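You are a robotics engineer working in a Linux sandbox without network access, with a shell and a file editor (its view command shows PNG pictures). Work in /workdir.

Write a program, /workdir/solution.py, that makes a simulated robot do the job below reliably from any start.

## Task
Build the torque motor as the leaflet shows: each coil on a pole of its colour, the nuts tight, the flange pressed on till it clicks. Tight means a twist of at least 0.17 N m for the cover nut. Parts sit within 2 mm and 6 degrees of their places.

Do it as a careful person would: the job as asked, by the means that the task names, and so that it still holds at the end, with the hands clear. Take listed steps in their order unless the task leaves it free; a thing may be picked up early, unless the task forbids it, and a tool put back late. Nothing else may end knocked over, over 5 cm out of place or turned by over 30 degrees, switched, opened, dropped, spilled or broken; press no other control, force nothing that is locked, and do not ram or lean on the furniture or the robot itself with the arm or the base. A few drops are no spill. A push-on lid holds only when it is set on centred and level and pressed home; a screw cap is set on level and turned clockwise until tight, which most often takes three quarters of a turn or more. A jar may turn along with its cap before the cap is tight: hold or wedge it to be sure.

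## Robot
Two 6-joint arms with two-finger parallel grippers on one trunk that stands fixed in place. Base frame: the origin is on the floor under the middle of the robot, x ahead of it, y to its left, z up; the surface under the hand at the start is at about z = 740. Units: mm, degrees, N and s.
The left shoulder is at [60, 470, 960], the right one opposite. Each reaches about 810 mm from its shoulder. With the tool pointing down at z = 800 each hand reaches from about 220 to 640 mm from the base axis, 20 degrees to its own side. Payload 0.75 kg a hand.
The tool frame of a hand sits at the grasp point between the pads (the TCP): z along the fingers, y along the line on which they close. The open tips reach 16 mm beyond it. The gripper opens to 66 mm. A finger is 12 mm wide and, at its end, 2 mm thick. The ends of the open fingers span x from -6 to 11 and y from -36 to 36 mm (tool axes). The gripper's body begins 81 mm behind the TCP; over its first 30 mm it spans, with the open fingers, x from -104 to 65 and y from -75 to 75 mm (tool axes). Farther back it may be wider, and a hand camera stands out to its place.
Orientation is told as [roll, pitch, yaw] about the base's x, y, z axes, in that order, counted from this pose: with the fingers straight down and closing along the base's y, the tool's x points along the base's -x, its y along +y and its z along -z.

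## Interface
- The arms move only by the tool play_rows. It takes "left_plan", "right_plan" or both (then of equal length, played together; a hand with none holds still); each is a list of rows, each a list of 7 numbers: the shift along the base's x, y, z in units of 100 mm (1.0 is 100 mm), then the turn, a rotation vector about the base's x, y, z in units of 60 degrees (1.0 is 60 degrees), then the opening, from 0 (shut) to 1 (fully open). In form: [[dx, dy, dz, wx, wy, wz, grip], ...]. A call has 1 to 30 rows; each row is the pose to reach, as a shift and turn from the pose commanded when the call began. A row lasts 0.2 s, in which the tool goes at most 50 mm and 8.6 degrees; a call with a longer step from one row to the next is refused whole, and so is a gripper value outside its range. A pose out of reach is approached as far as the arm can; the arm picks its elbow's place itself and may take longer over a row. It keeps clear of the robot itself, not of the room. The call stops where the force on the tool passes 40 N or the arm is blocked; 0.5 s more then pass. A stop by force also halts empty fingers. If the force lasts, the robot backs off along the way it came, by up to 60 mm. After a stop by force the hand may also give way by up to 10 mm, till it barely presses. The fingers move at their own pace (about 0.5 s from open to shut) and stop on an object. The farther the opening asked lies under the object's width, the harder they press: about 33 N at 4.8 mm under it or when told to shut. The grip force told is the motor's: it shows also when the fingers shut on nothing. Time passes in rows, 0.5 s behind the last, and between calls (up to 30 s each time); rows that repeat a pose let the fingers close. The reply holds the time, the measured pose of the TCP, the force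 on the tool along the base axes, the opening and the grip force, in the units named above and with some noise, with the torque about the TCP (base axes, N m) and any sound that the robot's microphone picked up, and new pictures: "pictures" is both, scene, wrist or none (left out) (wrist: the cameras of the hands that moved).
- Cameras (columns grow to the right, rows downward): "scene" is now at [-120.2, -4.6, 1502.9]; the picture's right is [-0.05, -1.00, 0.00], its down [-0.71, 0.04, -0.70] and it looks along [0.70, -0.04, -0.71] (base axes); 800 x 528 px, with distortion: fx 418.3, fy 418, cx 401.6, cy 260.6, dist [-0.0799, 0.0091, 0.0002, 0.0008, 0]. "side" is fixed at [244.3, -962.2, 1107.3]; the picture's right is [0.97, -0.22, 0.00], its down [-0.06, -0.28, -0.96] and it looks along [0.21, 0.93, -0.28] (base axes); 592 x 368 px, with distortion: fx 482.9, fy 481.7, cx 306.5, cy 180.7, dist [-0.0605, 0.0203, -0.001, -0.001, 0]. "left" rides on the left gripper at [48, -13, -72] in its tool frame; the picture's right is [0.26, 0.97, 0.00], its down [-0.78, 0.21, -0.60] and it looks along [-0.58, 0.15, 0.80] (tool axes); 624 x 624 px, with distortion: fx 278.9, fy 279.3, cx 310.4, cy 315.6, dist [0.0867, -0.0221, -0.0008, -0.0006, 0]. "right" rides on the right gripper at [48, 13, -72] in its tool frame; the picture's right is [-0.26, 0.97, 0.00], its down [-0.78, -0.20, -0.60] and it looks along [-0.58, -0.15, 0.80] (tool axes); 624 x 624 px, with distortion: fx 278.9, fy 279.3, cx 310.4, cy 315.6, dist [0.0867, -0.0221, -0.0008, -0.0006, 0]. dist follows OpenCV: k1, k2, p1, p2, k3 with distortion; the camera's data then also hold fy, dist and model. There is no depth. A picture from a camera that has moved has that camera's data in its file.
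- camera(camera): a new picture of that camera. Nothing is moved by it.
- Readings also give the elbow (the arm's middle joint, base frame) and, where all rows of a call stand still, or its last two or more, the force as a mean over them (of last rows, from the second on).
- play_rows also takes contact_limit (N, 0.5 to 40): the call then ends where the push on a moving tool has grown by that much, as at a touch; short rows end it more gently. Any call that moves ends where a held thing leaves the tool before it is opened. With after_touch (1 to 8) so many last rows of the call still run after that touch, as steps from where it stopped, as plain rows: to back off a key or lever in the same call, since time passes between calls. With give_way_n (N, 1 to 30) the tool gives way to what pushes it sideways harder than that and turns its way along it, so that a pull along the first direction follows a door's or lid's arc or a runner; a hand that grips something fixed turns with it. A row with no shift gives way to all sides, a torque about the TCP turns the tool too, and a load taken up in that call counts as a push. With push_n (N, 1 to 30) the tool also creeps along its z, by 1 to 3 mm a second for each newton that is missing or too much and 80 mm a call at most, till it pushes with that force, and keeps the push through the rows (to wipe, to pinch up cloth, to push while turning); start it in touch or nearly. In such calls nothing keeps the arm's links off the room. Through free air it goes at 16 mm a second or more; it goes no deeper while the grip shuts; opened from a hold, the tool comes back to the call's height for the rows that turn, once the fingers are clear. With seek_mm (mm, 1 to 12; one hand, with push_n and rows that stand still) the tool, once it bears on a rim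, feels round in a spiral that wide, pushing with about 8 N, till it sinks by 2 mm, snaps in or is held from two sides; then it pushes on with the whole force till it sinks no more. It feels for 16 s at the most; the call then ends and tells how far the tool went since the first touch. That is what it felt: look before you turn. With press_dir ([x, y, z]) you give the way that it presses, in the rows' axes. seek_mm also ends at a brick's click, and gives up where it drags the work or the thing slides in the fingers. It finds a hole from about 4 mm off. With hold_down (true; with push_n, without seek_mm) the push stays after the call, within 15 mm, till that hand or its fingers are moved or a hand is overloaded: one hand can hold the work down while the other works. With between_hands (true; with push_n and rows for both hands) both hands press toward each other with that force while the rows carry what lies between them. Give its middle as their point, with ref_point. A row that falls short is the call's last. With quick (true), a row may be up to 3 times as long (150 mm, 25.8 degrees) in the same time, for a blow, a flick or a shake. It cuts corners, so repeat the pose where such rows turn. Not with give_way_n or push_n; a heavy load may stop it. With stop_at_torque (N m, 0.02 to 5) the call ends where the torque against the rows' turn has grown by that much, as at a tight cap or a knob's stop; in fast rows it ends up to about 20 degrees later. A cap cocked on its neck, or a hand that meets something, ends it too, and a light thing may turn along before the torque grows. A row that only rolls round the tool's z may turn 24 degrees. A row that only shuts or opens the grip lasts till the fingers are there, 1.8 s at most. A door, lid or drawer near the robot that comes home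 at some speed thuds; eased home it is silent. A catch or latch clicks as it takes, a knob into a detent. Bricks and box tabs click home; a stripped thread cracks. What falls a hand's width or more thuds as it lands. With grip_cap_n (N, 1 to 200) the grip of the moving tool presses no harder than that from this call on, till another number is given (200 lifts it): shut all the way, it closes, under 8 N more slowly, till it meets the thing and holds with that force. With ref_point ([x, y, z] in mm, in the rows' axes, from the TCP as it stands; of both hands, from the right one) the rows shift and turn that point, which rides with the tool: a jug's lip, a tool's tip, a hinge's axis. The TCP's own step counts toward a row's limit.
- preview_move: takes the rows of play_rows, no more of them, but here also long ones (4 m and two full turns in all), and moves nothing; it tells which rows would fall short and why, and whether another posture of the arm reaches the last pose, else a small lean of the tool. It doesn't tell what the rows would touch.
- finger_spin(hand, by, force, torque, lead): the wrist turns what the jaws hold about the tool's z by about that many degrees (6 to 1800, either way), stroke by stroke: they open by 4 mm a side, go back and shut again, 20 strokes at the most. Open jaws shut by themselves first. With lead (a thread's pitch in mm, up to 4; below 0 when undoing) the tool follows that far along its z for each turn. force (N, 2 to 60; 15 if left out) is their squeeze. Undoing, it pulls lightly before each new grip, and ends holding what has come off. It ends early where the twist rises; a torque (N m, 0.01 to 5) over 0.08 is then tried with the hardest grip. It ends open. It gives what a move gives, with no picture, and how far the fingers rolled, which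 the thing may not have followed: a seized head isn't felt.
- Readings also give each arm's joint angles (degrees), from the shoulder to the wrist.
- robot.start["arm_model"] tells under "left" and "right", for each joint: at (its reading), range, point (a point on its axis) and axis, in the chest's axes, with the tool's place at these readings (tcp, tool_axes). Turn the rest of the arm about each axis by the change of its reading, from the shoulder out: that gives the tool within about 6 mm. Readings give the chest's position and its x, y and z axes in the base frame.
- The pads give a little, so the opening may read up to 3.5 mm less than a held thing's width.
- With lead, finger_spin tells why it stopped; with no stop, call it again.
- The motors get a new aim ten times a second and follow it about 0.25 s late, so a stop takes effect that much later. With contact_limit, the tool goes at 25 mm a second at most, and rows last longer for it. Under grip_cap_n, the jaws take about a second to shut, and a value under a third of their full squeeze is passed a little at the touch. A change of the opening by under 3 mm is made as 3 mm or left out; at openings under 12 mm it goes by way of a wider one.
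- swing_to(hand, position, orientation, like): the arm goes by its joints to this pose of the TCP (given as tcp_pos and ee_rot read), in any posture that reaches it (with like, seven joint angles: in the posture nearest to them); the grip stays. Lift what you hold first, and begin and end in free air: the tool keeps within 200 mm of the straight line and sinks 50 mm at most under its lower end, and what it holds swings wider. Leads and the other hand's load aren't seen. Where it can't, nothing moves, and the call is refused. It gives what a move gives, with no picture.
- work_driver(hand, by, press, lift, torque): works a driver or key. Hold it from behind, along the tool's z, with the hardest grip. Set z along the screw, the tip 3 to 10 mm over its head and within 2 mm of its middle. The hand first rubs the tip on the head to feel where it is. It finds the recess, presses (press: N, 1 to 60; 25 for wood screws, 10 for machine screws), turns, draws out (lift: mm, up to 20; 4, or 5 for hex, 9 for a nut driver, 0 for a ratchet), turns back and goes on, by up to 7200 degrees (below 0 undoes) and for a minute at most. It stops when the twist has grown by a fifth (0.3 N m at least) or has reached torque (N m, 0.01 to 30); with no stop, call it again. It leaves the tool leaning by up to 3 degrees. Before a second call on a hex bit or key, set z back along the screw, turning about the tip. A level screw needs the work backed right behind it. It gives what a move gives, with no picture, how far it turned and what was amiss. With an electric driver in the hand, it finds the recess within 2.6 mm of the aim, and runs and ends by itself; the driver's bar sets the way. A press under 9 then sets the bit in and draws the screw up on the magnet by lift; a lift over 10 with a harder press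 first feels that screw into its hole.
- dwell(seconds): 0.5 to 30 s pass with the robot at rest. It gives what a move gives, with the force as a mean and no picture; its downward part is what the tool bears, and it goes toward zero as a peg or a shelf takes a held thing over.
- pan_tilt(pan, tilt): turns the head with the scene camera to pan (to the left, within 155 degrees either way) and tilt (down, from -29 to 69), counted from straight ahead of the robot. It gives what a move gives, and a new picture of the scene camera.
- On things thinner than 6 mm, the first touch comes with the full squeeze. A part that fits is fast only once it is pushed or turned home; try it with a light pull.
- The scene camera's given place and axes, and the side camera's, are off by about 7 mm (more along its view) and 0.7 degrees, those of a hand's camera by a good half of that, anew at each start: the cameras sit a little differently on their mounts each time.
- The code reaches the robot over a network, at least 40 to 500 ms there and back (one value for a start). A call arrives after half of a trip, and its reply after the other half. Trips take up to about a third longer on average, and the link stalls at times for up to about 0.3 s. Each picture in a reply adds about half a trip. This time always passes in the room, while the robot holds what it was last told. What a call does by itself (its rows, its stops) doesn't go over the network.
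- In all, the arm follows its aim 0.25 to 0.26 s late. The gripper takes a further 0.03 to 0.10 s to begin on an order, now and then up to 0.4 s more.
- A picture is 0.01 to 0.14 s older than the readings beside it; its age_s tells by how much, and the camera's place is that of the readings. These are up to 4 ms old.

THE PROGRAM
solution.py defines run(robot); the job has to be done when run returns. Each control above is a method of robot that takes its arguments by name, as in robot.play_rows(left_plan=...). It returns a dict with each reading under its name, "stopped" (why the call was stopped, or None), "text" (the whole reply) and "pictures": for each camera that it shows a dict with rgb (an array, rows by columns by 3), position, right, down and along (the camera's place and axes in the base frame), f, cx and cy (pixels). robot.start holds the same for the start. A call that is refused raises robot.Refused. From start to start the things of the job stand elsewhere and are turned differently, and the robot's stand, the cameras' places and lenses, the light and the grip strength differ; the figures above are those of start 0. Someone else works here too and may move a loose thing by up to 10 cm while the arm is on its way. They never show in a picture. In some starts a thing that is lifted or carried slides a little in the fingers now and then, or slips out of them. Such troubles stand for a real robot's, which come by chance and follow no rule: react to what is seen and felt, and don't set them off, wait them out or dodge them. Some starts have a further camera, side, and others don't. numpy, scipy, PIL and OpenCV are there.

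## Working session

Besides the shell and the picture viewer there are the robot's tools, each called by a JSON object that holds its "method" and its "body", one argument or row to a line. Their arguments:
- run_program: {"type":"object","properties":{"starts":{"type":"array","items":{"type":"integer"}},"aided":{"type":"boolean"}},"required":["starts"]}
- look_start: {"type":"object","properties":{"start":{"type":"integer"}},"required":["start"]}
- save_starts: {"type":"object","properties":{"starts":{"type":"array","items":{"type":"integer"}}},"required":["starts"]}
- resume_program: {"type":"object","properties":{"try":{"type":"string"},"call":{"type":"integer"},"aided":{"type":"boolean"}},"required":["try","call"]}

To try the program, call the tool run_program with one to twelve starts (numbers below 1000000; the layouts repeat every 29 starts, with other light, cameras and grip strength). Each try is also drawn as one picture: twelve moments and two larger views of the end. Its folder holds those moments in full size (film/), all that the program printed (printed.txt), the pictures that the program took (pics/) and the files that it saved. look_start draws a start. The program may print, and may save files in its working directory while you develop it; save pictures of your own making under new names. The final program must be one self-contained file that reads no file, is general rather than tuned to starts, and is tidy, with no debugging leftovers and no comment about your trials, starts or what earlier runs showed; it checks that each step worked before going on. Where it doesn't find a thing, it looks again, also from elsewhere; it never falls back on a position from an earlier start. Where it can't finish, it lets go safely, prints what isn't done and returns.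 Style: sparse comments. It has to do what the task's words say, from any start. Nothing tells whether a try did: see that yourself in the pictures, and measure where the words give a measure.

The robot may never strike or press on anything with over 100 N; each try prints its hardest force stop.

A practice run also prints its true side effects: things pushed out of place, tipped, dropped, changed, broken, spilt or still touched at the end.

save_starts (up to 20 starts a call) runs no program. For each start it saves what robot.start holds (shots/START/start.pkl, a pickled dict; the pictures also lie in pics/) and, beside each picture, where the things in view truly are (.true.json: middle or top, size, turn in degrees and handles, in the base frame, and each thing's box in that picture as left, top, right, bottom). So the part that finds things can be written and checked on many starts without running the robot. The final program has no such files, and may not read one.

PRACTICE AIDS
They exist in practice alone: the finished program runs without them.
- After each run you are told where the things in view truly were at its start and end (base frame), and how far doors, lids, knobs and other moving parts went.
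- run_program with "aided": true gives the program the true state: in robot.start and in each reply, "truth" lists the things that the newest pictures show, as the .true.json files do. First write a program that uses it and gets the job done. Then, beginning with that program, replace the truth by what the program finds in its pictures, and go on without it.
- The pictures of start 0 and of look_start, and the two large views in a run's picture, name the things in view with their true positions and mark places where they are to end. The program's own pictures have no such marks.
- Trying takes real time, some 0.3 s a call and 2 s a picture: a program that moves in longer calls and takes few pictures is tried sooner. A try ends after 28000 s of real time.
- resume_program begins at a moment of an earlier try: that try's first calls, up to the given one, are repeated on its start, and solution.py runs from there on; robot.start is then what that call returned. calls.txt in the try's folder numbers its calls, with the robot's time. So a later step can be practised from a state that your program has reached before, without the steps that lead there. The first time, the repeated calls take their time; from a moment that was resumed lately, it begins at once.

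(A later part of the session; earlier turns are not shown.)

{"method": "run_program", "body": {
  "starts": [0]
}}

```text
start 0: the program ran to its end; ended at 464 s after 291 calls; force stops 0; side effects: none; picture: runs/004_start0/film.png
truly, at the start (base frame, mm): motor stator middle [466.0, -78.0, 776.0], turned -96.0 degrees; red coil middle [294.0, -125.0, 752.0], turned 9.0 degrees; yellow coil middle [286.0, 25.0, 752.0], turned 116.0 degrees; blue coil middle [597.0, 82.0, 752.0], turned -95.0 degrees; red coil middle [554.0, 196.0, 752.0], turned -66.0 degrees; yellow coil middle [477.0, 59.0, 752.0], turned 175.0 degrees; blue coil middle [337.0, 82.0, 752.0], turned -31.0 degrees; ball bearing middle [436.0, 218.0, 745.0], turned 1.0 degrees; magnet rotor middle [336.0, -270.0, 761.0], turned -173.0 degrees; motor cover middle [547.0, -330.0, 750.0], turned -102.0 degrees; output flange middle [632.0, -84.0, 747.0], turned -3.0 degrees; cover nut middle [401.0, 58.0, 749.0], turned -72.0 degrees; cover nut middle [622.0, -169.0, 749.0], turned -144.0 degrees; cover nut middle [409.0, 132.0, 749.0], turned 145.0 degrees; green plug middle [430.0, -618.0, 747.0], turned 1.0 degrees
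truly, at the end (base frame, mm): motor stator middle [466.0, -78.0, 776.0], turned -96.0 degrees; red coil middle [294.0, -125.0, 752.0], turned 9.0 degrees; yellow coil middle [286.0, 25.0, 752.0], turned 116.0 degrees; blue coil middle [597.0, 82.0, 752.0], turned -95.0 degrees; red coil middle [554.0, 196.0, 752.0], turned -66.0 degrees; yellow coil middle [477.0, 59.0, 752.0], turned 175.0 degrees; blue coil middle [337.0, 82.0, 752.0], turned -31.0 degrees; ball bearing middle [436.0, 218.0, 745.0], turned 1.0 degrees; magnet rotor middle [336.0, -270.0, 761.0], turned -173.0 degrees; motor cover middle [547.0, -330.0, 750.0], turned -102.0 degrees; output flange middle [632.0, -84.0, 747.0], turned -3.0 degrees; cover nut middle [401.0, 58.0, 749.0], turned -72.0 degrees; cover nut middle [622.0, -169.0, 749.0], turned -144.0 degrees; cover nut middle [409.0, 132.0, 749.0], turned 145.0 degrees; leaflet middle [778.0, -66.0, 873.0], turned -90.0 degrees
 66.1 0.1 stop None
right t 419.0 cmd [ 423.3 -151.1  839.5] err [-5.3 -7.5 -9. ] rerr [ 2.   2.4 -7.4] F [-11.8, -9.0, 2.1] T [0.08, -0.29, 0.01] open 66.1 0.0 stop None
right t 421.6 cmd [ 442.  -151.   882.1] err [ -5.7  -8.7 -25.8] rerr [ 2.1  2.6 -6.9] F [12.8, 9.9, -4.9] T [-0.15, 0.27, -0.04] open 66.1 0.1 stop None
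right t 425.4 cmd [ 439.  -100.1  857. ] err [ -4.9  -6.9 -10.5] rerr [-0.3  2.8 -8. ] F [-13.5, -13.2, 1.0] T [0.17, 0.02, -0.04] open 66.1 0.0 stop None
right t 427.3 cmd [ 424.8 -121.6  884.8] err [ -7.6  -5.7 -29. ] rerr [-2.3  4.  -7.6] F [15.1, 15.8, -1.9] T [-0.29, 0.14, 0.0] open 66.1 0.1 stop None
right t 429.6 cmd [ 448.  -130.2  861.5] err [-5.6 -6.2 -9. ] rerr [ 0.5  2.8 -7.2] F [-8.4, -6.3, 1.8] T [-0.26, 0.11, 0.07] open 66.1 0.1 stop None
right t 433.7 cmd [ 446.4 -115.2  881.6] err [ -4.3  -4.  -15.6] rerr [-0.3  0.1 -7.4] F [6.4, 4.4, 2.1] T [-0.21, 0.21, 0.1] open 66.1 0.0 stop None
right t 436.5 cmd [459.9 -97.2 835.7] err [ -8.  -11.2  18.7] rerr [  3.6  -4.6 -48.7] F [-17.7, -16.4, 6.1] T [0.26, -0.14, -0.02] open 66.1 0.0 stop None
right t 438.6 cmd [ 462.  -154.6  883.6] err [-13.6 -12.1 -13.7] rerr [  0.2   2.3 -48.9] F [21.8, 16.6, -2.4] T [-0.26, 0.15, -0.03] open 66.1 0.1 stop None
right t 440.7 cmd [ 428.6 -148.7  875.1] err [-12.1 -13.9 -10.1] rerr [ -2.4  21.  -45. ] F [16.7, 10.9, -3.2] T [-0.21, 0.18, 0.08] open 66.1 0.1 stop None
right t 445.6 cmd [ 432.7 -134.   881.6] err [-11.1 -16.  -10. ] rerr [ -0.7  -3.7 -48.4] F [10.5, 7.5, -4.8] T [-0.06, 0.33, 0.01] open 66.1 0.1 stop None
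right t 447.2 cmd [ 438. -163.  871.] err [-11.4 -14.9  -6.6] rerr [ -1.8  -3.2 -48.3] F [13.2, 9.9, -3.8] T [-0.24, 0.19, 0.07] open 66.1 0.1 stop None
right t 451.9 cmd [ 430.9 -100.   838.3] err [ -8.9 -16.2   7.7] rerr [  4.1  25.7 -42. ] F [-12.8, -9.0, 2.0] T [0.03, -0.26, -0.08] open 66.1 0.0 stop None
right t 454.6 cmd [ 419.1 -134.9  883.3] err [-10.2 -14.3  -7.2] rerr [ 14.1  13.  -44.8] F [14.3, 9.3, -3.7] T [-0.03, 0.32, 0.07] open 66.1 0.0 stop None
right t 457.9 cmd [ 411.9 -102.8  846.3] err [-11.4 -16.5   6.7] rerr [ 15.8  -9.2 -45. ] F [-9.2, -10.9, 1.4] T [0.28, -0.11, 0.03] open 66.1 0.1 stop None
right t 461.1 cmd [ 436.  -126.2  875.5] err [-11.3 -14.5   7.7] rerr [ 15.2  10.9 -45.1] F [-8.0, -5.2, 1.0] T [-0.12, -0.07, 0.03] open 66.1 0.1 stop None
right t 464.2 cmd [ 423.9 -107.7  866.3] err [ -9.7 -14.7   7.2] rerr [ -1.5  16.8 -46.2] F [-14.6, -12.2, -0.3] T [0.2, -0.16, -0.13] open 66.1 0.0 stop None
```

```bash
cd /workdir; cut -c1-220 runs/004_start0/printed.txt | head -24; cat > dev/kin.py <<'E'
import numpy as np
from scipy.spatial.transform import Rotation as Rot
DOWN = np.diag([-1.0, 1.0, -1.0])
def rpy(r, p, y):
    return Rot.from_euler('xyz', [r, p, y], degrees=True).as_matrix() @ DOWN
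def rv(R): return Rot.from_matrix(R).as_rotvec()
def ex(v): return Rot.from_rotvec(v).as_matrix()
J6=[0,1,3,4,5,6]
class Kin:
    def __init__(s,start,side):
        m=start['arm_model'][side]
        C=np.array(start['chest axes']).T; o=np.array(start['chest position'])
        C=np.eye(3); o=np.array([0,0,960.])
        s.at=np.radians(np.array(m['at'])[J6]); s.lim=np.radians(np.array(m['range'])[J6])
        s.pt=np.array(m['point'])[J6]@C.T+o; s.ax=np.array(m['axis'])[J6]@C.T
        s.ax/=np.linalg.norm(s.ax,axis=1)[:,None]
        s.P=C@np.array(m['tcp'])+o; s.R=Rot.from_matrix(C@np.array(m['tool_axes']).T).as_matrix()
    def fk(s,q):
        R=np.eye(3); t=np.zeros(3); ax=[];pt=[]
        for i in range(6):
            ax.append(R@s.ax[i]); pt.append(R@s.pt[i]+t)
            Ri=ex(s.ax[i]*(q[i]-s.at[i])); t=t+R@(s.pt[i]-Ri@s.pt[i]); R=R@Ri
        P=R@s.P+t; ax=np.array(ax)
        return P,R@s.R,np.vstack([np.cross(ax,P-np.array(pt)).T,ax.T])
    def ik(s,P,R,q):
        q=np.array(q,float)
        for _ in range(40):
            p,r,J=s.fk(q); e=np.r_[P-p,rv(R@r.T)]
            if np.abs(e*[1,1,1,200,200,200]).max()<1e-3: break
            d=np.linalg.solve(J,e); q+=d/max(1,np.abs(d).max()/0.3)
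        return q
E
cat > dev/an1.py <<'E'
import pickle,sys; sys.path.insert(0,'dev')
from kin import *
np.set_printoptions(precision=2,suppress=True,linewidth=200)
start,log,CMD=pickle.load(open('runs/004_start0/log.pkl','rb'))
K=Kin(start,'right')
rows=[]
for side,tag,P,R,i in CMD:
    r=log[i][2]; q=np.radians(np.array(r['right_joint angles'])[J6])
    p,rr,J=K.fk(q); Pm=np.array(r['right_tcp_pos']); Rm=rpy(*r['right_ee_rot'])
    qm=K.ik(Pm,Rm,q); qc=K.ik(P,R,q)
    F=np.array(r.get('right_mean force',r['right_force'])); T=np.array(r['right_ft_torque'])
    tau=J.T@np.r_[F/1000,T]
    rows.append((tag,P,Pm,qc,qm,tau,p-Pm,np.degrees(qm-q)))
print('fk err',np.abs([r[6] for r in rows]).max(0), np.abs([r[7] for r in rows]).max(0))
for r in rows[:131]:
    if r[0] in('ax1','rot1','rot0'): continue
    print(r[0],r[1],r[2]-r[1],'dq',np.degrees(r[4]-r[3]),'tau',r[5])
pickle.dump(rows,open('/tmp/rows.pkl','wb'))
E
python3 dev/an1.py
```

```text
left t 2.1 cmd [ 330.  330. 1020.] err [ 0.9 -0.6  5.3] rerr [-0.4  0.3 -0.3] F [10.9, -6.2, 2.8] T [-0.07, -0.28, 0.03] open 66.1 0.1 stop None
right t 3.8 cmd [350. -30. 860.] err [-1.8 -4.1 -5.8] rerr [-0.8  0.7  0. ] F [-10.7, -16.0, -0.6] T [0.23, -0.03, -0.01] open 66.1 0.1 stop None
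time_s: 3.8
left_tcp_pos: [330.3, 331.0, 1025.2]
left_ee_rot: [-0.5, 0.4, -0.2]
left_force: [11.3, -6.2, 2.3]
left_ft_torque: [-0.09, -0.26, 0.04]
left_opening: 66.1
left_grip_force: 0.0
left_joint an
right t 6.5 cmd [350. -30. 860.] err [-1.1 -3.2 -5.7] rerr [-0.8  0.6 -0.1] F [-7.8, -13.7, 1.1] T [0.2, -0.01, 0.01] open 66.1 0.1 stop None
right t 9.2 cmd [350. -30. 860.] err [-1.1 -2.8 -5.8] rerr [-0.8  0.6  0. ] F [-7.5, -11.7, 1.2] T [0.16, -0.03, 0.02] open 66.1 0.1 stop None
right t 12.0 cmd [350. -30. 860.] err [-1.2 -2.6 -6.2] rerr [-0.8  0.6  0. ] F [-5.5, -10.0, 3.0] T [0.14, 0.02, -0.03] open 66.1 0.0 stop None
right t 179.3 cmd [350. -30. 900.] err [ -4.   -4.6 -29.3] rerr [-2.5  1.8  0. ] F [3.3, 3.7, -6.7] T [0.23, -0.01, -0.03] open 66.1 0.1 stop None
right t 182.1 cmd [350. -30. 900.] err [ -3.9  -4.3 -28.2] rerr [-2.4  1.7  0. ] F [4.2, 5.5, -5.8] T [0.18, 0.0, 0.0] open 66.1 0.1 stop None
right t 184.8 cmd [350. -30. 900.] err [ -3.7  -3.9 -26.9] rerr [-2.3  1.7  0. ] F [2.0, 2.9, -5.8] T [0.21, -0.05, 0.07] open 66.1 0.1 stop None
right t 187.6 cmd [350. -30. 900.] err [ -3.6  -3.4 -25.9] rerr [-2.2  1.6  0. ] F [2.8, 4.1, -4.5] T [0.17, 0.0, 0.02] open 66.1 0.1 stop None
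right t 190.3 cmd [350. -30. 900.] err [ -3.4  -3.  -25. ] rerr [-2.1  1.5  0. ] F [3.6, 3.6, -5.0] T [0.18, 0.0, 0.0] open 66.1 0.1 stop None
right t 193.0 cmd [350. -30. 900.] err [ -3.5  -2.9 -24.1] rerr [-2.   1.5  0. ] F [3.5, 4.4, -3.1] T [0.13, -0.01, 0.03] open 66.1 0.0 stop None
right t 194.9 cmd [ 400. -300.  860.] err [ -4.   -0.6 -14.7] rerr [-1.   2.1  0.1] F [12.4, 7.8, -4.9] T [-0.13, 0.21, -0.04] open 66.1 0.0 stop None
time_s: 194.9
left_tcp_pos: [327.5, 332.9, 1028.7]
left_ee_rot: [-0.8, -0.1, -0.1]
left_force: [-0.1, 0.0, -0.2]
fk err [0.73 0.73 0.86] [0.1  0.14 0.18 0.12 0.16 0.15]
swing [350. -30. 860.] [-1.8 -4.1 -5.8] dq [-0.14  0.24  0.72  0.15  0.09 -0.19] tau [0.03 2.14 5.61 0.11 3.63 0.01]
dwell [350. -30. 860.] [-1.1 -3.2 -5.7] dq [-0.12  0.44  0.34  0.06  0.22 -0.04] tau [-0.31  1.28  4.69 -0.03  3.29 -0.01]
dwell [350. -30. 860.] [-1.1 -2.8 -5.8] dq [-0.09  0.52  0.21  0.06  0.27 -0.11] tau [-0.2   0.87  3.73 -0.03  2.68 -0.02]
dwell [350. -30. 860.] [-1.2 -2.6 -6.2] dq [-0.07  0.57  0.2   0.06  0.23 -0.09] tau [-0.16  0.42  2.97  0.05  2.26  0.03]
ax0 [353. -30. 860.] [-3.2 -2.1 -6. ] dq [0.14 0.4  0.46 0.06 0.13 0.12] tau [0.15 1.66 5.31 0.12 3.6  0.02]
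ax0 [356. -30. 860.] [-3.5 -2.4 -6.4] dq [ 0.15  0.34  0.67  0.06 -0.    0.23] tau [0.25 1.74 5.51 0.2  3.74 0.09]
ax0 [359. -30. 860.] [-3.3 -2.2 -6.7] dq [0.14 0.41 0.58 0.05 0.01 0.22] tau [0.18 2.02 5.49 0.21 3.67 0.09]
ax0 [362. -30. 860.] [-3.1 -2.7 -7.5] dq [ 0.09  0.39  0.77  0.05 -0.17  0.08] tau [0.32 1.84 5.2  0.24 3.57 0.05]
ax0 [365. -30. 860.] [-3.7 -2.  -7.6] dq [ 0.16  0.49  0.61  0.13 -0.04  0.12] tau [0.35 2.   5.67 0.19 3.84 0.03]
ax0 [368. -30. 860.] [-3.6 -2.  -6.9] dq [ 0.18  0.4   0.63  0.04 -0.03  0.26] tau [0.2  1.55 4.94 0.14 3.46 0.04]
ax0 [365. -30. 860.] [-0.6 -1.9 -7. ] dq [-0.08  0.82 -0.14  0.04  0.31  0.01] tau [-0.11 -1.63 -1.05  0.03  0.04 -0.  ]
ax0 [362. -30. 860.] [ 0.4 -2.1 -8.9] dq [-0.2   1.27 -0.57  0.09  0.58 -0.23] tau [-0.46 -2.06 -2.77 -0.14 -1.31 -0.01]
ax0 [359. -30. 860.] [  0.1  -3.5 -13.3] dq [-0.24  1.73 -0.55  0.06  0.67 -0.28] tau [-0.27 -1.9  -3.67 -0.04 -2.14  0.03]
ax0 [356. -30. 860.] [ -1.7  -3.8 -17. ] dq [-0.08  2.06 -0.4   0.01  0.64 -0.11] tau [-0.3  -1.54 -4.45 -0.1  -2.96 -0.04]
ax0 [353. -30. 860.] [ -1.7  -4.7 -20.7] dq [-0.16  2.39 -0.25  0.08  0.44 -0.21] tau [-0.29 -1.17 -4.78 -0.05 -3.39 -0.01]
ax0 [350. -30. 860.] [ -1.6  -5.5 -23.7] dq [-0.19  2.72 -0.24  0.01  0.41 -0.13] tau [-0.26 -0.88 -5.24 -0.06 -3.9  -0.03]
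ax0 [347. -30. 860.] [ -2.   -5.9 -26.2] dq [-0.2   3.01 -0.25  0.08  0.4  -0.17] tau [-0.22 -0.52 -5.56 -0.07 -4.33 -0.06]
ax0 [344. -30. 860.] [ -2.6  -5.4 -26.8] dq [-0.1   3.15 -0.36  0.04  0.46 -0.15] tau [-0.27 -0.5  -5.61 -0.12 -4.36 -0.05]
ax0 [341. -30. 860.] [ -2.1  -6.1 -27.1] dq [-0.19  3.11 -0.21  0.05  0.35 -0.25] tau [-0.41 -0.62 -5.67 -0.11 -4.31  0.01]
ax0 [338. -30. 860.] [ -1.8  -5.3 -26. ] dq [-0.17  3.2  -0.58  0.07  0.63 -0.24] tau [-0.26 -0.54 -5.67 -0.1  -4.32 -0.04]
ax0 [335. -30. 860.] [ -2.1  -4.9 -25.4] dq [-0.09  3.15 -0.6   0.    0.64 -0.13] tau [-0.2  -0.54 -5.62 -0.04 -4.25  0.01]
ax0 [332. -30. 860.] [ -2.   -5.8 -25.4] dq [-0.16  3.   -0.32  0.02  0.5  -0.11] tau [-0.27 -0.45 -5.55 -0.09 -4.21 -0.04]
ax0 [335. -30. 860.] [ -4.9  -5.7 -25. ] dq [0.1  2.61 0.32 0.08 0.18 0.13] tau [ 0.22  2.55  0.74  0.13 -0.61  0.03]
ax0 [338. -30. 860.] [ -5.8  -5.2 -23.2] dq [ 0.22  2.18  0.72  0.06 -0.16  0.27] tau [0.04 3.24 2.73 0.07 0.63 0.05]
ax0 [341. -30. 860.] [ -5.5  -4.4 -20.3] dq [ 0.24  1.86  0.72  0.03 -0.19  0.31] tau [0.08 2.74 3.08 0.1  1.12 0.05]
ax0 [344. -30. 860.] [ -5.   -4.4 -17.1] dq [ 0.19  1.49  0.73  0.04 -0.06  0.15] tau [ 0.47  2.75  3.63  0.19  1.61 -0.01]
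ax0 [347. -30. 860.] [ -5.   -3.5 -13.3] dq [ 0.26  1.15  0.57 -0.03  0.16  0.35] tau [0.43 2.26 4.02 0.22 2.18 0.04]
ax0 [350. -30. 860.] [-3.2 -3.3 -9.9] dq [0.09 0.81 0.51 0.01 0.13 0.18] tau [0.22 2.13 4.8  0.09 2.92 0.04]
ax2 [350. -30. 866.] [-0.7 -3.6 -9.3] dq [-0.16  0.81  0.37  0.03  0.04 -0.18] tau [-0.18  1.99  5.11 -0.1   3.29 -0.03]
ax2 [350. -30. 872.] [ -1.   -4.  -12.8] dq [-0.14  1.25  0.27 -0.02  0.14 -0.14] tau [-0.13  2.14  4.47 -0.09  2.64 -0.03]
ax2 [350. -30. 878.] [ -1.7  -5.3 -17.5] dq [-0.17  1.59  0.59  0.   -0.02 -0.19] tau [-0.17  2.63  3.6  -0.1   1.69 -0.06]
ax2 [350. -30. 884.] [ -1.7  -4.9 -19.3] dq [-0.13  1.91  0.37 -0.02  0.11 -0.15] tau [-0.14  3.04  3.51 -0.01  1.42 -0.02]
ax2 [350. -30. 890.] [ -2.6  -5.8 -23.6] dq [-0.12  2.24  0.63  0.01  0.01 -0.15] tau [-0.2   3.22  2.71 -0.1   0.59 -0.01]
ax2 [350. -30. 896.] [ -2.5  -5.9 -26. ] dq [-0.12  2.49  0.65 -0.02 -0.03 -0.15] tau [-0.01  3.39  2.4  -0.01  0.27 -0.01]
ax2 [350. -30. 890.] [ -2.1  -5.  -21.7] dq [-0.1   2.22  0.28 -0.02  0.24 -0.13] tau [-0.07 -0.88 -4.86  0.01 -3.66 -0.  ]
ax2 [350. -30. 884.] [ -1.2  -4.  -16.8] dq [-0.13  1.8   0.06  0.01  0.3  -0.15] tau [-0.08 -1.34 -3.93 -0.02 -2.58 -0.  ]
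ax2 [350. -30. 878.] [ -0.9  -3.3 -13.5] dq [-0.11  1.41  0.12 -0.02  0.14 -0.11] tau [-0.31 -1.82 -3.62 -0.12 -2.1  -0.02]
ax2 [350. -30. 872.] [-0.4 -2.4 -9.5] dq [-0.1   1.12 -0.16 -0.02  0.34 -0.1 ] tau [-0.08 -2.19 -3.02 -0.06 -1.39 -0.02]
ax2 [350. -30. 866.] [ 0.  -2.1 -5.9] dq [-0.12  0.73 -0.15 -0.03  0.37 -0.11] tau [-0.08 -2.54 -2.53 -0.08 -0.8  -0.02]
ax2 [350. -30. 860.] [ 0.2 -1.6 -2.9] dq [-0.1   0.37 -0.11 -0.03  0.31 -0.1 ] tau [-0.1  -2.65 -1.98 -0.04 -0.26  0.02]
ax2 [350. -30. 854.] [ 0.  -1.9 -2.1] dq [-0.1   0.25 -0.03 -0.03  0.37 -0.1 ] tau [-0.02 -2.52 -1.83 -0.01 -0.19  0.01]
ax2 [350. -30. 848.] [-0.1 -1.5 -5.2] dq [-0.08  0.64 -0.14  0.    0.22 -0.08] tau [-0.07 -2.55 -1.8  -0.04 -0.18 -0.03]
ax2 [350. -30. 842.] [ 0.2 -1.4 -4.3] dq [-0.09  0.54 -0.13 -0.03  0.17 -0.08] tau [ 0.12 -2.76 -1.94  0.06 -0.2   0.01]
ax2 [350. -30. 836.] [ 0.  -1.9 -2.9] dq [-0.1   0.32 -0.01 -0.03  0.27 -0.1 ] tau [-0.25 -2.83 -1.97 -0.1  -0.2  -0.01]
ax2 [350. -30. 830.] [-0.2 -1.9 -2.3] dq [-0.09  0.26 -0.01 -0.03  0.34 -0.08] tau [-0.07 -2.76 -2.01 -0.05 -0.27 -0.05]
ax2 [350. -30. 824.] [-0.2 -1.5 -1.9] dq [-0.06  0.3  -0.17 -0.03  0.46 -0.05] tau [ 0.   -2.71 -1.82 -0.03 -0.14 -0.01]
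ax2 [350. -30. 830.] [-1.2 -3.1 -8.5] dq [-0.08  0.82  0.21  0.    0.05 -0.08] tau [-0.18  0.44  2.33 -0.03  1.55  0.02]
ax2 [350. -30. 836.] [ -2.7  -4.8 -13.7] dq [-0.05  1.29  0.4   0.01  0.12 -0.06] tau [-0.06  2.23  4.09 -0.02  2.25  0.01]
ax2 [350. -30. 842.] [ -2.9  -5.5 -17.9] dq [-0.07  1.72  0.45  0.01 -0.01 -0.09] tau [-0.21  2.56  3.69 -0.07  1.75 -0.04]
ax2 [350. -30. 848.] [ -3.8  -6.4 -22.3] dq [-0.06  2.14  0.56  0.04 -0.04  0.  ] tau [-0.38  3.17  2.85 -0.17  0.77 -0.04]
ax2 [350. -30. 854.] [ -4.6  -7.4 -26.4] dq [-0.03  2.59  0.58  0.02  0.08  0.02] tau [-0.3   3.36  2.22 -0.15  0.14 -0.03]
ax2 [350. -30. 860.] [ -5.2  -8.3 -29.2] dq [-0.01  2.85  0.68 -0.03  0.16  0.04] tau [-0.13  3.74  1.63 -0.08 -0.5  -0.02]
rot2 [350. -30. 860.] [ -3.3  -3.5 -13.2] dq [ 0.05  1.15  0.55  0.1  -0.06  0.11] tau [0.21 2.27 4.04 0.2  2.33 0.06]
rot2 [350. -30. 860.] [ -2.8  -3.  -12.5] dq [ 0.06  1.14  0.42  0.05 -0.06  0.33] tau [0.03 2.33 4.29 0.15 2.44 0.06]
rot2 [350. -30. 860.] [ -2.5  -2.7 -12.4] dq [ 0.03  1.16  0.36  0.09 -0.1   0.5 ] tau [-0.02 -0.45 -0.92  0.14 -0.39  0.06]
rot2 [350. -30. 860.] [ -1.5  -0.9 -10.5] dq [ 0.08  1.25 -0.21  0.02  0.09  0.27] tau [ 0.   -0.83 -1.03  0.19 -0.31  0.09]
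rot2 [350. -30. 860.] [ -1.5  -1.8 -11.1] dq [ 0.02  1.14  0.14  0.02 -0.13 -0.39] tau [ 0.23 -1.23 -1.8   0.02 -1.   -0.03]
rot2 [350. -30. 860.] [ -1.8  -2.3 -11.1] dq [ 0.02  1.18  0.06  0.    0.12 -0.48] tau [ 0.15  0.7   1.6  -0.01  0.96 -0.01]
rot2 [350. -30. 860.] [ -2.   -2.7 -11. ] dq [-0.    1.18  0.04  0.06  0.28 -0.33] tau [ 0.31  1.17  2.75 -0.    1.62 -0.09]
rot2 [350. -30. 860.] [ -3.1  -3.8 -12.6] dq [ 0.03  1.13  0.45  0.06  0.13 -0.4 ] tau [ 0.15  0.19  0.43 -0.05  0.09 -0.03]
rot2 [350. -30. 860.] [ -2.7  -3.3 -12.5] dq [ 0.03  1.16  0.38  0.06  0.04 -0.3 ] tau [ 0.12 -0.35 -0.6   0.1  -0.17 -0.04]
rot2 [350. -30. 860.] [ -2.3  -3.3 -12.5] dq [ 0.01  1.17  0.37 -0.01 -0.01 -0.39] tau [ 0.06 -0.64 -1.13  0.08 -0.5  -0.01]
rot2 [350. -30. 860.] [ -2.6  -3.8 -12.5] dq [-0.01  1.14  0.41  0.06  0.11 -0.34] tau [ 0.12  0.57  1.3  -0.04  0.67 -0.07]
rot2 [350. -30. 860.] [ -2.3  -3.2 -12.5] dq [-0.    1.18  0.34  0.05  0.01 -0.33] tau [ 0.   -1.23 -2.89  0.05 -1.72 -0.03]
rot2 [350. -30. 860.] [ -2.   -2.9 -12.7] dq [ 0.    1.18  0.37  0.01 -0.17  0.49] tau [-0.22 -1.36 -2.9   0.09 -1.67  0.07]
rot2 [350. -30. 860.] [ -2.4  -3.4 -12.7] dq [ 0.01  1.15  0.44  0.02 -0.06  0.39] tau [-0.07  0.45  0.24  0.06  0.17  0.03]
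rot2 [350. -30. 860.] [ -2.6  -3.6 -14.6] dq [ 0.02  1.23  0.67 -0.   -0.38  0.61] tau [-0.14 -1.7  -3.82  0.12 -2.26  0.11]
rot2 [350. -30. 860.] [ -3.3  -3.8 -14.4] dq [ 0.03  1.18  0.73  0.13 -0.27 -0.02] tau [0.08 0.85 0.78 0.12 0.3  0.01]
up [350. -30. 900.] [ -4.3  -5.1 -31.1] dq [ 0.03  2.76  1.16  0.16 -0.7  -0.05] tau [-0.09  3.33  1.41  0.06 -0.52 -0.01]
dwell [350. -30. 900.] [ -4.   -4.6 -29.3] dq [ 0.04  2.67  0.96  0.13 -0.56 -0.03] tau [-0.29  3.    0.56  0.02 -1.1   0.02]
dwell [350. -30. 900.] [ -3.9  -4.3 -28.2] dq [ 0.06  2.56  0.94  0.1  -0.56 -0.  ] tau [-0.22  2.48 -0.1   0.01 -1.4  -0.01]
dwell [350. -30. 900.] [ -3.7  -3.9 -26.9] dq [ 0.04  2.52  0.76  0.16 -0.42 -0.03] tau [-0.07  2.46  0.34  0.   -1.04 -0.07]
dwell [350. -30. 900.] [ -3.6  -3.4 -25.9] dq [ 0.08  2.46  0.67  0.13 -0.41  0.02] tau [-0.18  2.14  0.12  0.01 -1.03 -0.02]
dwell [350. -30. 900.] [ -3.4  -3.  -25. ] dq [ 0.09  2.39  0.6   0.1  -0.42  0.04] tau [-0.13  1.71 -0.31  0.05 -1.21 -0.01]
dwell [350. -30. 900.] [ -3.5  -2.9 -24.1] dq [ 0.09  2.28  0.63  0.16 -0.42  0.02] tau [-0.07  1.52 -0.52  0.02 -1.28 -0.03]
```

```bash
cd /workdir; cat > dev/vis0.py <<'E'
import numpy as np, cv2
from kin import *
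class View:
    def __init__(s,p):
        s.rgb=np.ascontiguousarray(p['rgb']); s.h,s.w=s.rgb.shape[:2]
        s.f=np.array([p['f'],p.get('fy',p['f'])]); s.c=np.array([p['cx'],p['cy']]); s.k=np.array(p.get('dist',np.zeros(5)),float)
        s.R=Rot.from_matrix(np.array([p['right'],p['down'],p['along']]).T).as_matrix(); s.t=np.array(p['position'],float)
        lab=cv2.cvtColor(s.rgb.astype(np.float32)/255,cv2.COLOR_RGB2Lab)
        s.lab=cv2.GaussianBlur(lab,(0,0),0.7)
    def px(s,X):
        x=X[...,:2]/np.maximum(X[...,2:],1e-3); k1,k2,p1,p2,k3=s.k
        r2=np.minimum((x**2).sum(-1),3.0); a,b=x[...,0],x[...,1]; g=1+r2*(k1+r2*(k2+r2*k3))
        return np.stack([a*g+2*p1*a*b+p2*(r2+2*a*a),b*g+p1*(r2+2*b*b)+2*p2*a*b],-1)*s.f+s.c
    def ray(s,u):
        u=np.atleast_2d(np.array(u,float)); x=(u-s.c)/s.f
        for _ in range(12):
            x=x+(u-s.px(np.c_[x,np.ones(len(x))]))/s.f
        return np.c_[x,np.ones(len(x))]
def samples(cyls,edges,cam):
    """edges: (cyl index, kind) ; returns params for points"""
    out=[]
    for e,(i,kind,n) in enumerate(edges):
        x,y,r,z0,z1=cyls[i]
        if kind in('top','bot'):
            a=(np.arange(n)+.5)*2*np.pi/n
            out+= [(e,i,t,1.0 if kind=='top' else 0.0,0) for t in a]
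        else:
            d=cam[:2]-[x,y]; D=np.hypot(*d)
            if D<r*1.2: continue
            for sg in(-1,1):
                t=np.arctan2(d[1],d[0])+sg*np.arccos(r/D)
                out+=[(e,i,t,h,1) for h in (np.arange(n)+1)/(n+1)]
    return np.array(out)
def points(cyls,S):
    C=np.array(cyls)[S[:,1].astype(int)]; a=S[:,2]; u=np.c_[np.cos(a),np.sin(a),0*a]
    P=np.c_[C[:,0],C[:,1],C[:,3]+S[:,3]*(C[:,4]-C[:,3])]+u*C[:,2:3]
    T=np.where(S[:,4:5]>0,[0,0,1.],np.c_[-u[:,1],u[:,0],0*a])
    return P,T,u
def hidden(P,cam,cyls,eps=0.15):
    C=np.array(cyls,float); C=C[C[:,4]-C[:,3]>0.3]; d=cam-P
    o=P[:,None,:2]-C[None,:,:2]; A=(d[:,:2]**2).sum(1)[:,None]+1e-9; B=(o*d[:,None,:2]).sum(2); Cc=(o**2).sum(2)-(C[:,2]-eps)**2
    D=B*B-A*Cc; q=np.sqrt(np.maximum(D,0)); t0=(-B-q)/A; t1=(-B+q)/A
    dz=np.where(np.abs(d[:,2:])<1e-6,1e-6,d[:,2:]); za=(C[:,3]+eps-P[:,2:])/dz; zb=(C[:,4]-eps-P[:,2:])/dz
    lo=np.maximum(np.maximum(t0,np.minimum(za,zb)),0); hi=np.minimum(np.minimum(t1,np.maximum(za,zb)),1)
    return ((D>0)&(hi>lo)).any(1)
def find_edges(v,u,n,L,sig=None):
    s=np.arange(-L-1,L+1.01,0.5); t=np.c_[-n[:,1],n[:,0]]
    prof=0
    for o in(-1,0,1):
        g=(u+o*t)[:,None,:]+s[None,:,None]*n[:,None,:]
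        prof=prof+cv2.remap(v.lab,g[...,0].astype(np.float32),g[...,1].astype(np.float32),cv2.INTER_CUBIC,borderMode=cv2.BORDER_REPLICATE)/3
    d=np.linalg.norm(prof[:,2:]-prof[:,:-2],axis=2); s=s[1:-1]
    pk=(d[:,1:-1]>=d[:,:-2])&(d[:,1:-1]>d[:,2:])
    sc=np.where(pk,np.sqrt(d[:,1:-1])*np.exp(-0.5*(s[1:-1]/(sig or L))**2),0)
    k=sc.argmax(1)+1; i=np.arange(len(u)); a,b,c=d[i,k-1],d[i,k],d[i,k+1]
    off=s[k]+0.5*np.clip(0.5*(a-c)/np.minimum(a-2*b+c,-1e-6),-1,1)
    return off,np.where(sc.max(1)>0,b,0)
E
cat > dev/geo_stator.py <<'E'
import pickle,sys; sys.path.insert(0,'dev')
from vis0 import *
from scipy.optimize import least_squares
np.set_printoptions(precision=2,suppress=True,linewidth=200)
start,log,CMD=pickle.load(open('runs/004_start0/log.pkl','rb'))
pics=[(r,r['pictures']['right']) for n,k,r in log if r['pictures']]
names=['Rb','zb','Rp','rd','rp','zp','r1','z1','r2','z2','Rs','rs','zs','rt','zt']
p0=np.array([82,14,40,16.5,7,38,9,45,6,66,72,5.5,58,3,73.])
def model(p):
    Rb,zb,Rp,rd,rp,zp,r1,z1,r2,z2,Rs,rs,zs,rt,zt=p
    cy=[(0,0,Rb,0,zb)]; ed=[(0,'top',120),(0,'bot',120)]
    for k in range(6):
        a=k*np.pi/3; x,y=Rp*np.cos(a),Rp*np.sin(a)
        cy+=[(x,y,rd,zb,zb+.01),(x,y,rp,zb,zp)]; ed+=[(len(cy)-2,'top',36),(len(cy)-1,'top',16),(len(cy)-1,'side',4)]
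    cy+=[(0,0,r1,zb,z1),(0,0,r2,z1,z2)]; ed+=[(len(cy)-2,'top',20),(len(cy)-2,'side',6),(len(cy)-1,'top',16),(len(cy)-1,'side',4)]
    for k in range(3):
        a=np.pi/2+k*2*np.pi/3; x,y=Rs*np.cos(a),Rs*np.sin(a)
        cy+=[(x,y,rs,zb,zs),(x,y,rt,zs,zt)]; ed+=[(len(cy)-2,'top',12),(len(cy)-2,'side',8),(len(cy)-1,'top',8),(len(cy)-1,'side',3)]
    return cy,ed
Ro=ex([0,0,np.radians(-96)]); to=np.array([466,-78,740.])
V=[View(p) for r,p in pics]
def fmask(v):
    med=np.median([cv2.cvtColor(w.rgb,cv2.COLOR_RGB2GRAY) for w in V],0); mx=np.percentile([cv2.cvtColor(w.rgb,cv2.COLOR_RGB2GRAY) for w in V],90,0)
    return cv2.dilate((mx<62).astype(np.uint8),np.ones((9,9)))>0
FM=fmask(V[0])
def coarse(v,R,t):
    a=v.lab[...,1]; b=v.lab[...,2]
    maps=[(a>30)&(b>10)&(b<a*1.1),(b>45)&(np.abs(a)<20),(b<-15)]
    maps=[cv2.GaussianBlur(m.astype(np.float32),(0,0),3) for m in maps]
    best=[]
    P=[];K=[]
    for k in range(6):
        for an in np.arange(12)*np.pi/6:
            P.append([40*np.cos(k*np.pi/3)+12*np.cos(an),40*np.sin(k*np.pi/3)+12*np.sin(an),14]); K.append([0,1,2][k%3])
    P=np.array(P);K=np.array(K); M=np.array(maps)
    for dz in(-20,-10,0,10):
      for rx in np.arange(-9,9.1,1):
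        for ry in np.arange(-9,9.1,1):
            D=ex(np.radians([rx,ry,0])); u=np.round(v.px((P@R.T+t+[0,0,dz])@D.T)).astype(int)
            ok=(u>=0).all(1)&(u<624).all(1)
            best.append((M[K[ok],u[ok,1],u[ok,0]].sum(),rx,ry,dz))
    b=max(best); D=ex(np.radians([b[1],b[2],0]))
    return D@R,D@(t+[0,0,b[3]]),b
def draw(v,R,t,cy,ed,sc=2):
    cam=-R.T@t; S=samples(cy,[(i,k,n*2) for i,k,n in ed],cam); P,T,_=points(cy,S); u=v.px(P[~hidden(P,cam,cy)]@R.T+t)
    im=cv2.resize(v.rgb[...,::-1],None,fx=sc,fy=sc,interpolation=cv2.INTER_CUBIC)
    for x in u: cv2.circle(im,tuple(np.round((x+.5)*sc-.5).astype(int).tolist()),1,(255,0,255),-1)
    return im
def match(v,R,t,cy,ed,L):
    cam=-R.T@t; S=samples(cy,ed,cam); P,T,_=points(cy,S); ok=~hidden(P,cam,cy)
    u=v.px(P@R.T+t); tt=v.px((P+T*.1)@R.T+t)-u; n=np.c_[tt[:,1],-tt[:,0]]; n/=np.linalg.norm(n,axis=1)[:,None]+1e-9
    ui=np.clip(np.round(u).astype(int),0,623); ok&=(u>4).all(1)&(u<619).all(1)&~FM[ui[:,1],ui[:,0]]
    S,u,n=S[ok],u[ok],n[ok]; off,g=find_edges(v,u,n,L); ok=g>3
    return S[ok],(u+n*off[:,None])[ok],n[ok]
if __name__=='__main__':
    poses=[]
    for v in V:
        R=v.R.T@Ro; t=v.R.T@(to-v.t); R,t,b=coarse(v,R,t); poses.append([R,t]); print(b)
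    p=p0.copy()
    for L in(8,6,5,4,3,3,2,2):
        cy,ed=model(p); M=[match(v,R,t,cy,ed,L) for v,(R,t) in zip(V,poses)]
        def res(x,i,cy):
            S,u,n=M[i]; R,t=poses[i]; P,_,_=points(cy,S)
            return ((V[i].px(P@(ex(x[:3]/100)@R).T+t+x[3:])-u)*n).sum(1)
        # joint Gauss-Newton
        for it in range(6):
            N=len(p)+6*len(V); H=np.zeros((N,N)); g=np.zeros(N); cy,ed=model(p); cys=[model(p+np.eye(len(p))[k]*.01)[0] for k in range(len(p))]; allr=[]
            for i in range(len(V)):
                r=res(np.zeros(6),i,cy); allr.append(r)
                J=np.array([(res(np.zeros(6),i,c)-r)/.01 for c in cys]+[(res(np.eye(6)[k]*.01,i,cy)-r)/.01 for k in range(6)]).T
                w=1/(1+(r/(L/5))**2)**2; ix=np.r_[np.arange(len(p)),len(p)+6*i+np.arange(6)]
                H[np.ix_(ix,ix)]+=J.T@(J*w[:,None]); g[ix]+=J.T@(w*r)
            H+=np.eye(N)*.05; H[0,0]+=1e8
            if L>6: H[:len(p),:len(p)]+=np.eye(len(p))*300
            d=-np.linalg.solve(H,g); p+=d[:len(p)]
            for i in range(len(V)):
                x=d[len(p)+6*i:][:6]; poses[i]=[ex(x[:3]/100)@poses[i][0],poses[i][1]+x[3:]]
        print(L,np.median(np.abs(np.concatenate(allr))).round(3),dict(zip(names,p.round(2).tolist())))
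    print([round(float(np.median(np.abs(r))),2) for r in allr])
    pickle.dump((p,poses),open('/tmp/stator.pkl','wb'))
    cv2.imwrite('/tmp/c.png',draw(V[3],*poses[3],*model(p))[:900])
E
time python3 dev/geo_stator.py
```

```text
(np.float32(47.324814), np.float64(-1.0), np.float64(-3.0), -20)
(np.float32(35.95446), np.float64(1.0), np.float64(0.0), -20)
(np.float32(43.58214), np.float64(-2.0), np.float64(-2.0), -20)
(np.float32(33.310577), np.float64(1.0), np.float64(-1.0), -20)
(np.float32(44.890415), np.float64(2.0), np.float64(2.0), -20)
(np.float32(54.446175), np.float64(0.0), np.float64(3.0), -20)
(np.float32(44.92385), np.float64(1.0), np.float64(1.0), -20)
(np.float32(38.59065), np.float64(-2.0), np.float64(4.0), -20)
(np.float32(38.52466), np.float64(0.0), np.float64(-1.0), -20)
(np.float32(53.07476), np.float64(-1.0), np.float64(-2.0), -20)
(np.float32(41.64586), np.float64(-2.0), np.float64(-3.0), -20)
(np.float32(42.716873), np.float64(0.0), np.float64(-2.0), -20)
(np.float32(35.287106), np.float64(0.0), np.float64(-1.0), -20)
(np.float32(40.44047), np.float64(-1.0), np.float64(-2.0), -20)
(np.float32(47.936985), np.float64(-2.0), np.float64(3.0), -20)
(np.float32(42.493187), np.float64(-2.0), np.float64(4.0), -20)
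(np.float32(54.4459), np.float64(-1.0), np.float64(2.0), -20)
(np.float32(46.09587), np.float64(0.0), np.float64(-1.0), -20)
(np.float32(44.24828), np.float64(-1.0), np.float64(1.0), -20)
(np.float32(30.033907), np.float64(1.0), np.float64(1.0), -20)
(np.float32(46.476173), np.float64(0.0), np.float64(3.0), -20)
(np.float32(47.16555), np.float64(-3.0), np.float64(-2.0), -20)
(np.float32(26.904324), np.float64(-4.0), np.float64(-1.0), -20)
(np.float32(46.978397), np.float64(-2.0), np.float64(2.0), -20)
(np.float32(44.923645), np.float64(-1.0), np.float64(0.0), -20)
(np.float32(51.5376), np.float64(-2.0), np.float64(-3.0), -20)
(np.float32(48.189964), np.float64(-1.0), np.float64(1.0), -20)
(np.float32(48.33531), np.float64(-1.0), np.float64(4.0), -20)
8 1.421 {'Rb': 82.0, 'zb': 14.72, 'Rp': 41.49, 'rd': 17.54, 'rp': 6.83, 'zp': 37.66, 'r1': 8.43, 'z1': 44.55, 'r2': 5.77, 'z2': 66.01, 'Rs': 72.06, 'rs': 5.5, 'zs': 57.97, 'rt': 3.04, 'zt': 73.1}
6 0.638 {'Rb': 82.0, 'zb': 9.43, 'Rp': 43.71, 'rd': 18.57, 'rp': 7.27, 'zp': 32.85, 'r1': 8.37, 'z1': 37.86, 'r2': 5.7, 'z2': 62.52, 'Rs': 74.6, 'rs': 5.53, 'zs': 53.91, 'rt': 3.04, 'zt': 69.88}
5 0.42 {'Rb': 82.0, 'zb': 5.94, 'Rp': 44.63, 'rd': 18.98, 'rp': 7.54, 'zp': 29.68, 'r1': 8.61, 'z1': 32.79, 'r2': 5.75, 'z2': 60.06, 'Rs': 75.52, 'rs': 5.55, 'zs': 51.26, 'rt': 2.92, 'zt': 67.59}
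4 0.389 {'Rb': 82.0, 'zb': 5.64, 'Rp': 45.15, 'rd': 19.2, 'rp': 7.68, 'zp': 29.59, 'r1': 8.77, 'z1': 32.72, 'r2': 5.78, 'z2': 60.41, 'Rs': 76.17, 'rs': 5.61, 'zs': 51.31, 'rt': 3.01, 'zt': 68.07}
3 0.278 {'Rb': 82.0, 'zb': 8.57, 'Rp': 45.55, 'rd': 19.37, 'rp': 7.8, 'zp': 32.71, 'r1': 8.85, 'z1': 35.89, 'r2': 5.84, 'z2': 64.13, 'Rs': 76.69, 'rs': 5.65, 'zs': 54.78, 'rt': 3.12, 'zt': 71.79}
3 0.191 {'Rb': 82.0, 'zb': 13.21, 'Rp': 46.1, 'rd': 19.61, 'rp': 7.89, 'zp': 37.69, 'r1': 8.97, 'z1': 40.89, 'r2': 5.91, 'z2': 69.5, 'Rs': 77.41, 'rs': 5.7, 'zs': 60.16, 'rt': 3.21, 'zt': 77.06}
2 0.173 {'Rb': 82.0, 'zb': 13.61, 'Rp': 46.13, 'rd': 19.62, 'rp': 7.92, 'zp': 38.09, 'r1': 8.98, 'z1': 41.29, 'r2': 5.91, 'z2': 69.97, 'Rs': 77.38, 'rs': 5.7, 'zs': 60.67, 'rt': 3.05, 'zt': 77.53}
2 0.17 {'Rb': 82.0, 'zb': 13.71, 'Rp': 46.14, 'rd': 19.62, 'rp': 7.92, 'zp': 38.2, 'r1': 8.99, 'z1': 41.39, 'r2': 5.92, 'z2': 70.04, 'Rs': 77.42, 'rs': 5.73, 'zs': 60.87, 'rt': 2.98, 'zt': 77.63}
[0.12, 0.16, 0.37, 0.2, 0.16, 0.17, 0.14, 0.15, 0.17, 0.13, 0.8, 0.12, 0.19, 0.17, 0.17, 0.18, 0.17, 0.14, 0.11, 0.16, 0.15, 0.11, 0.34, 0.15, 0.18, 0.29, 0.16, 0.16]
real	0m10.974s
user	0m10.541s
sys	0m0.463s
```

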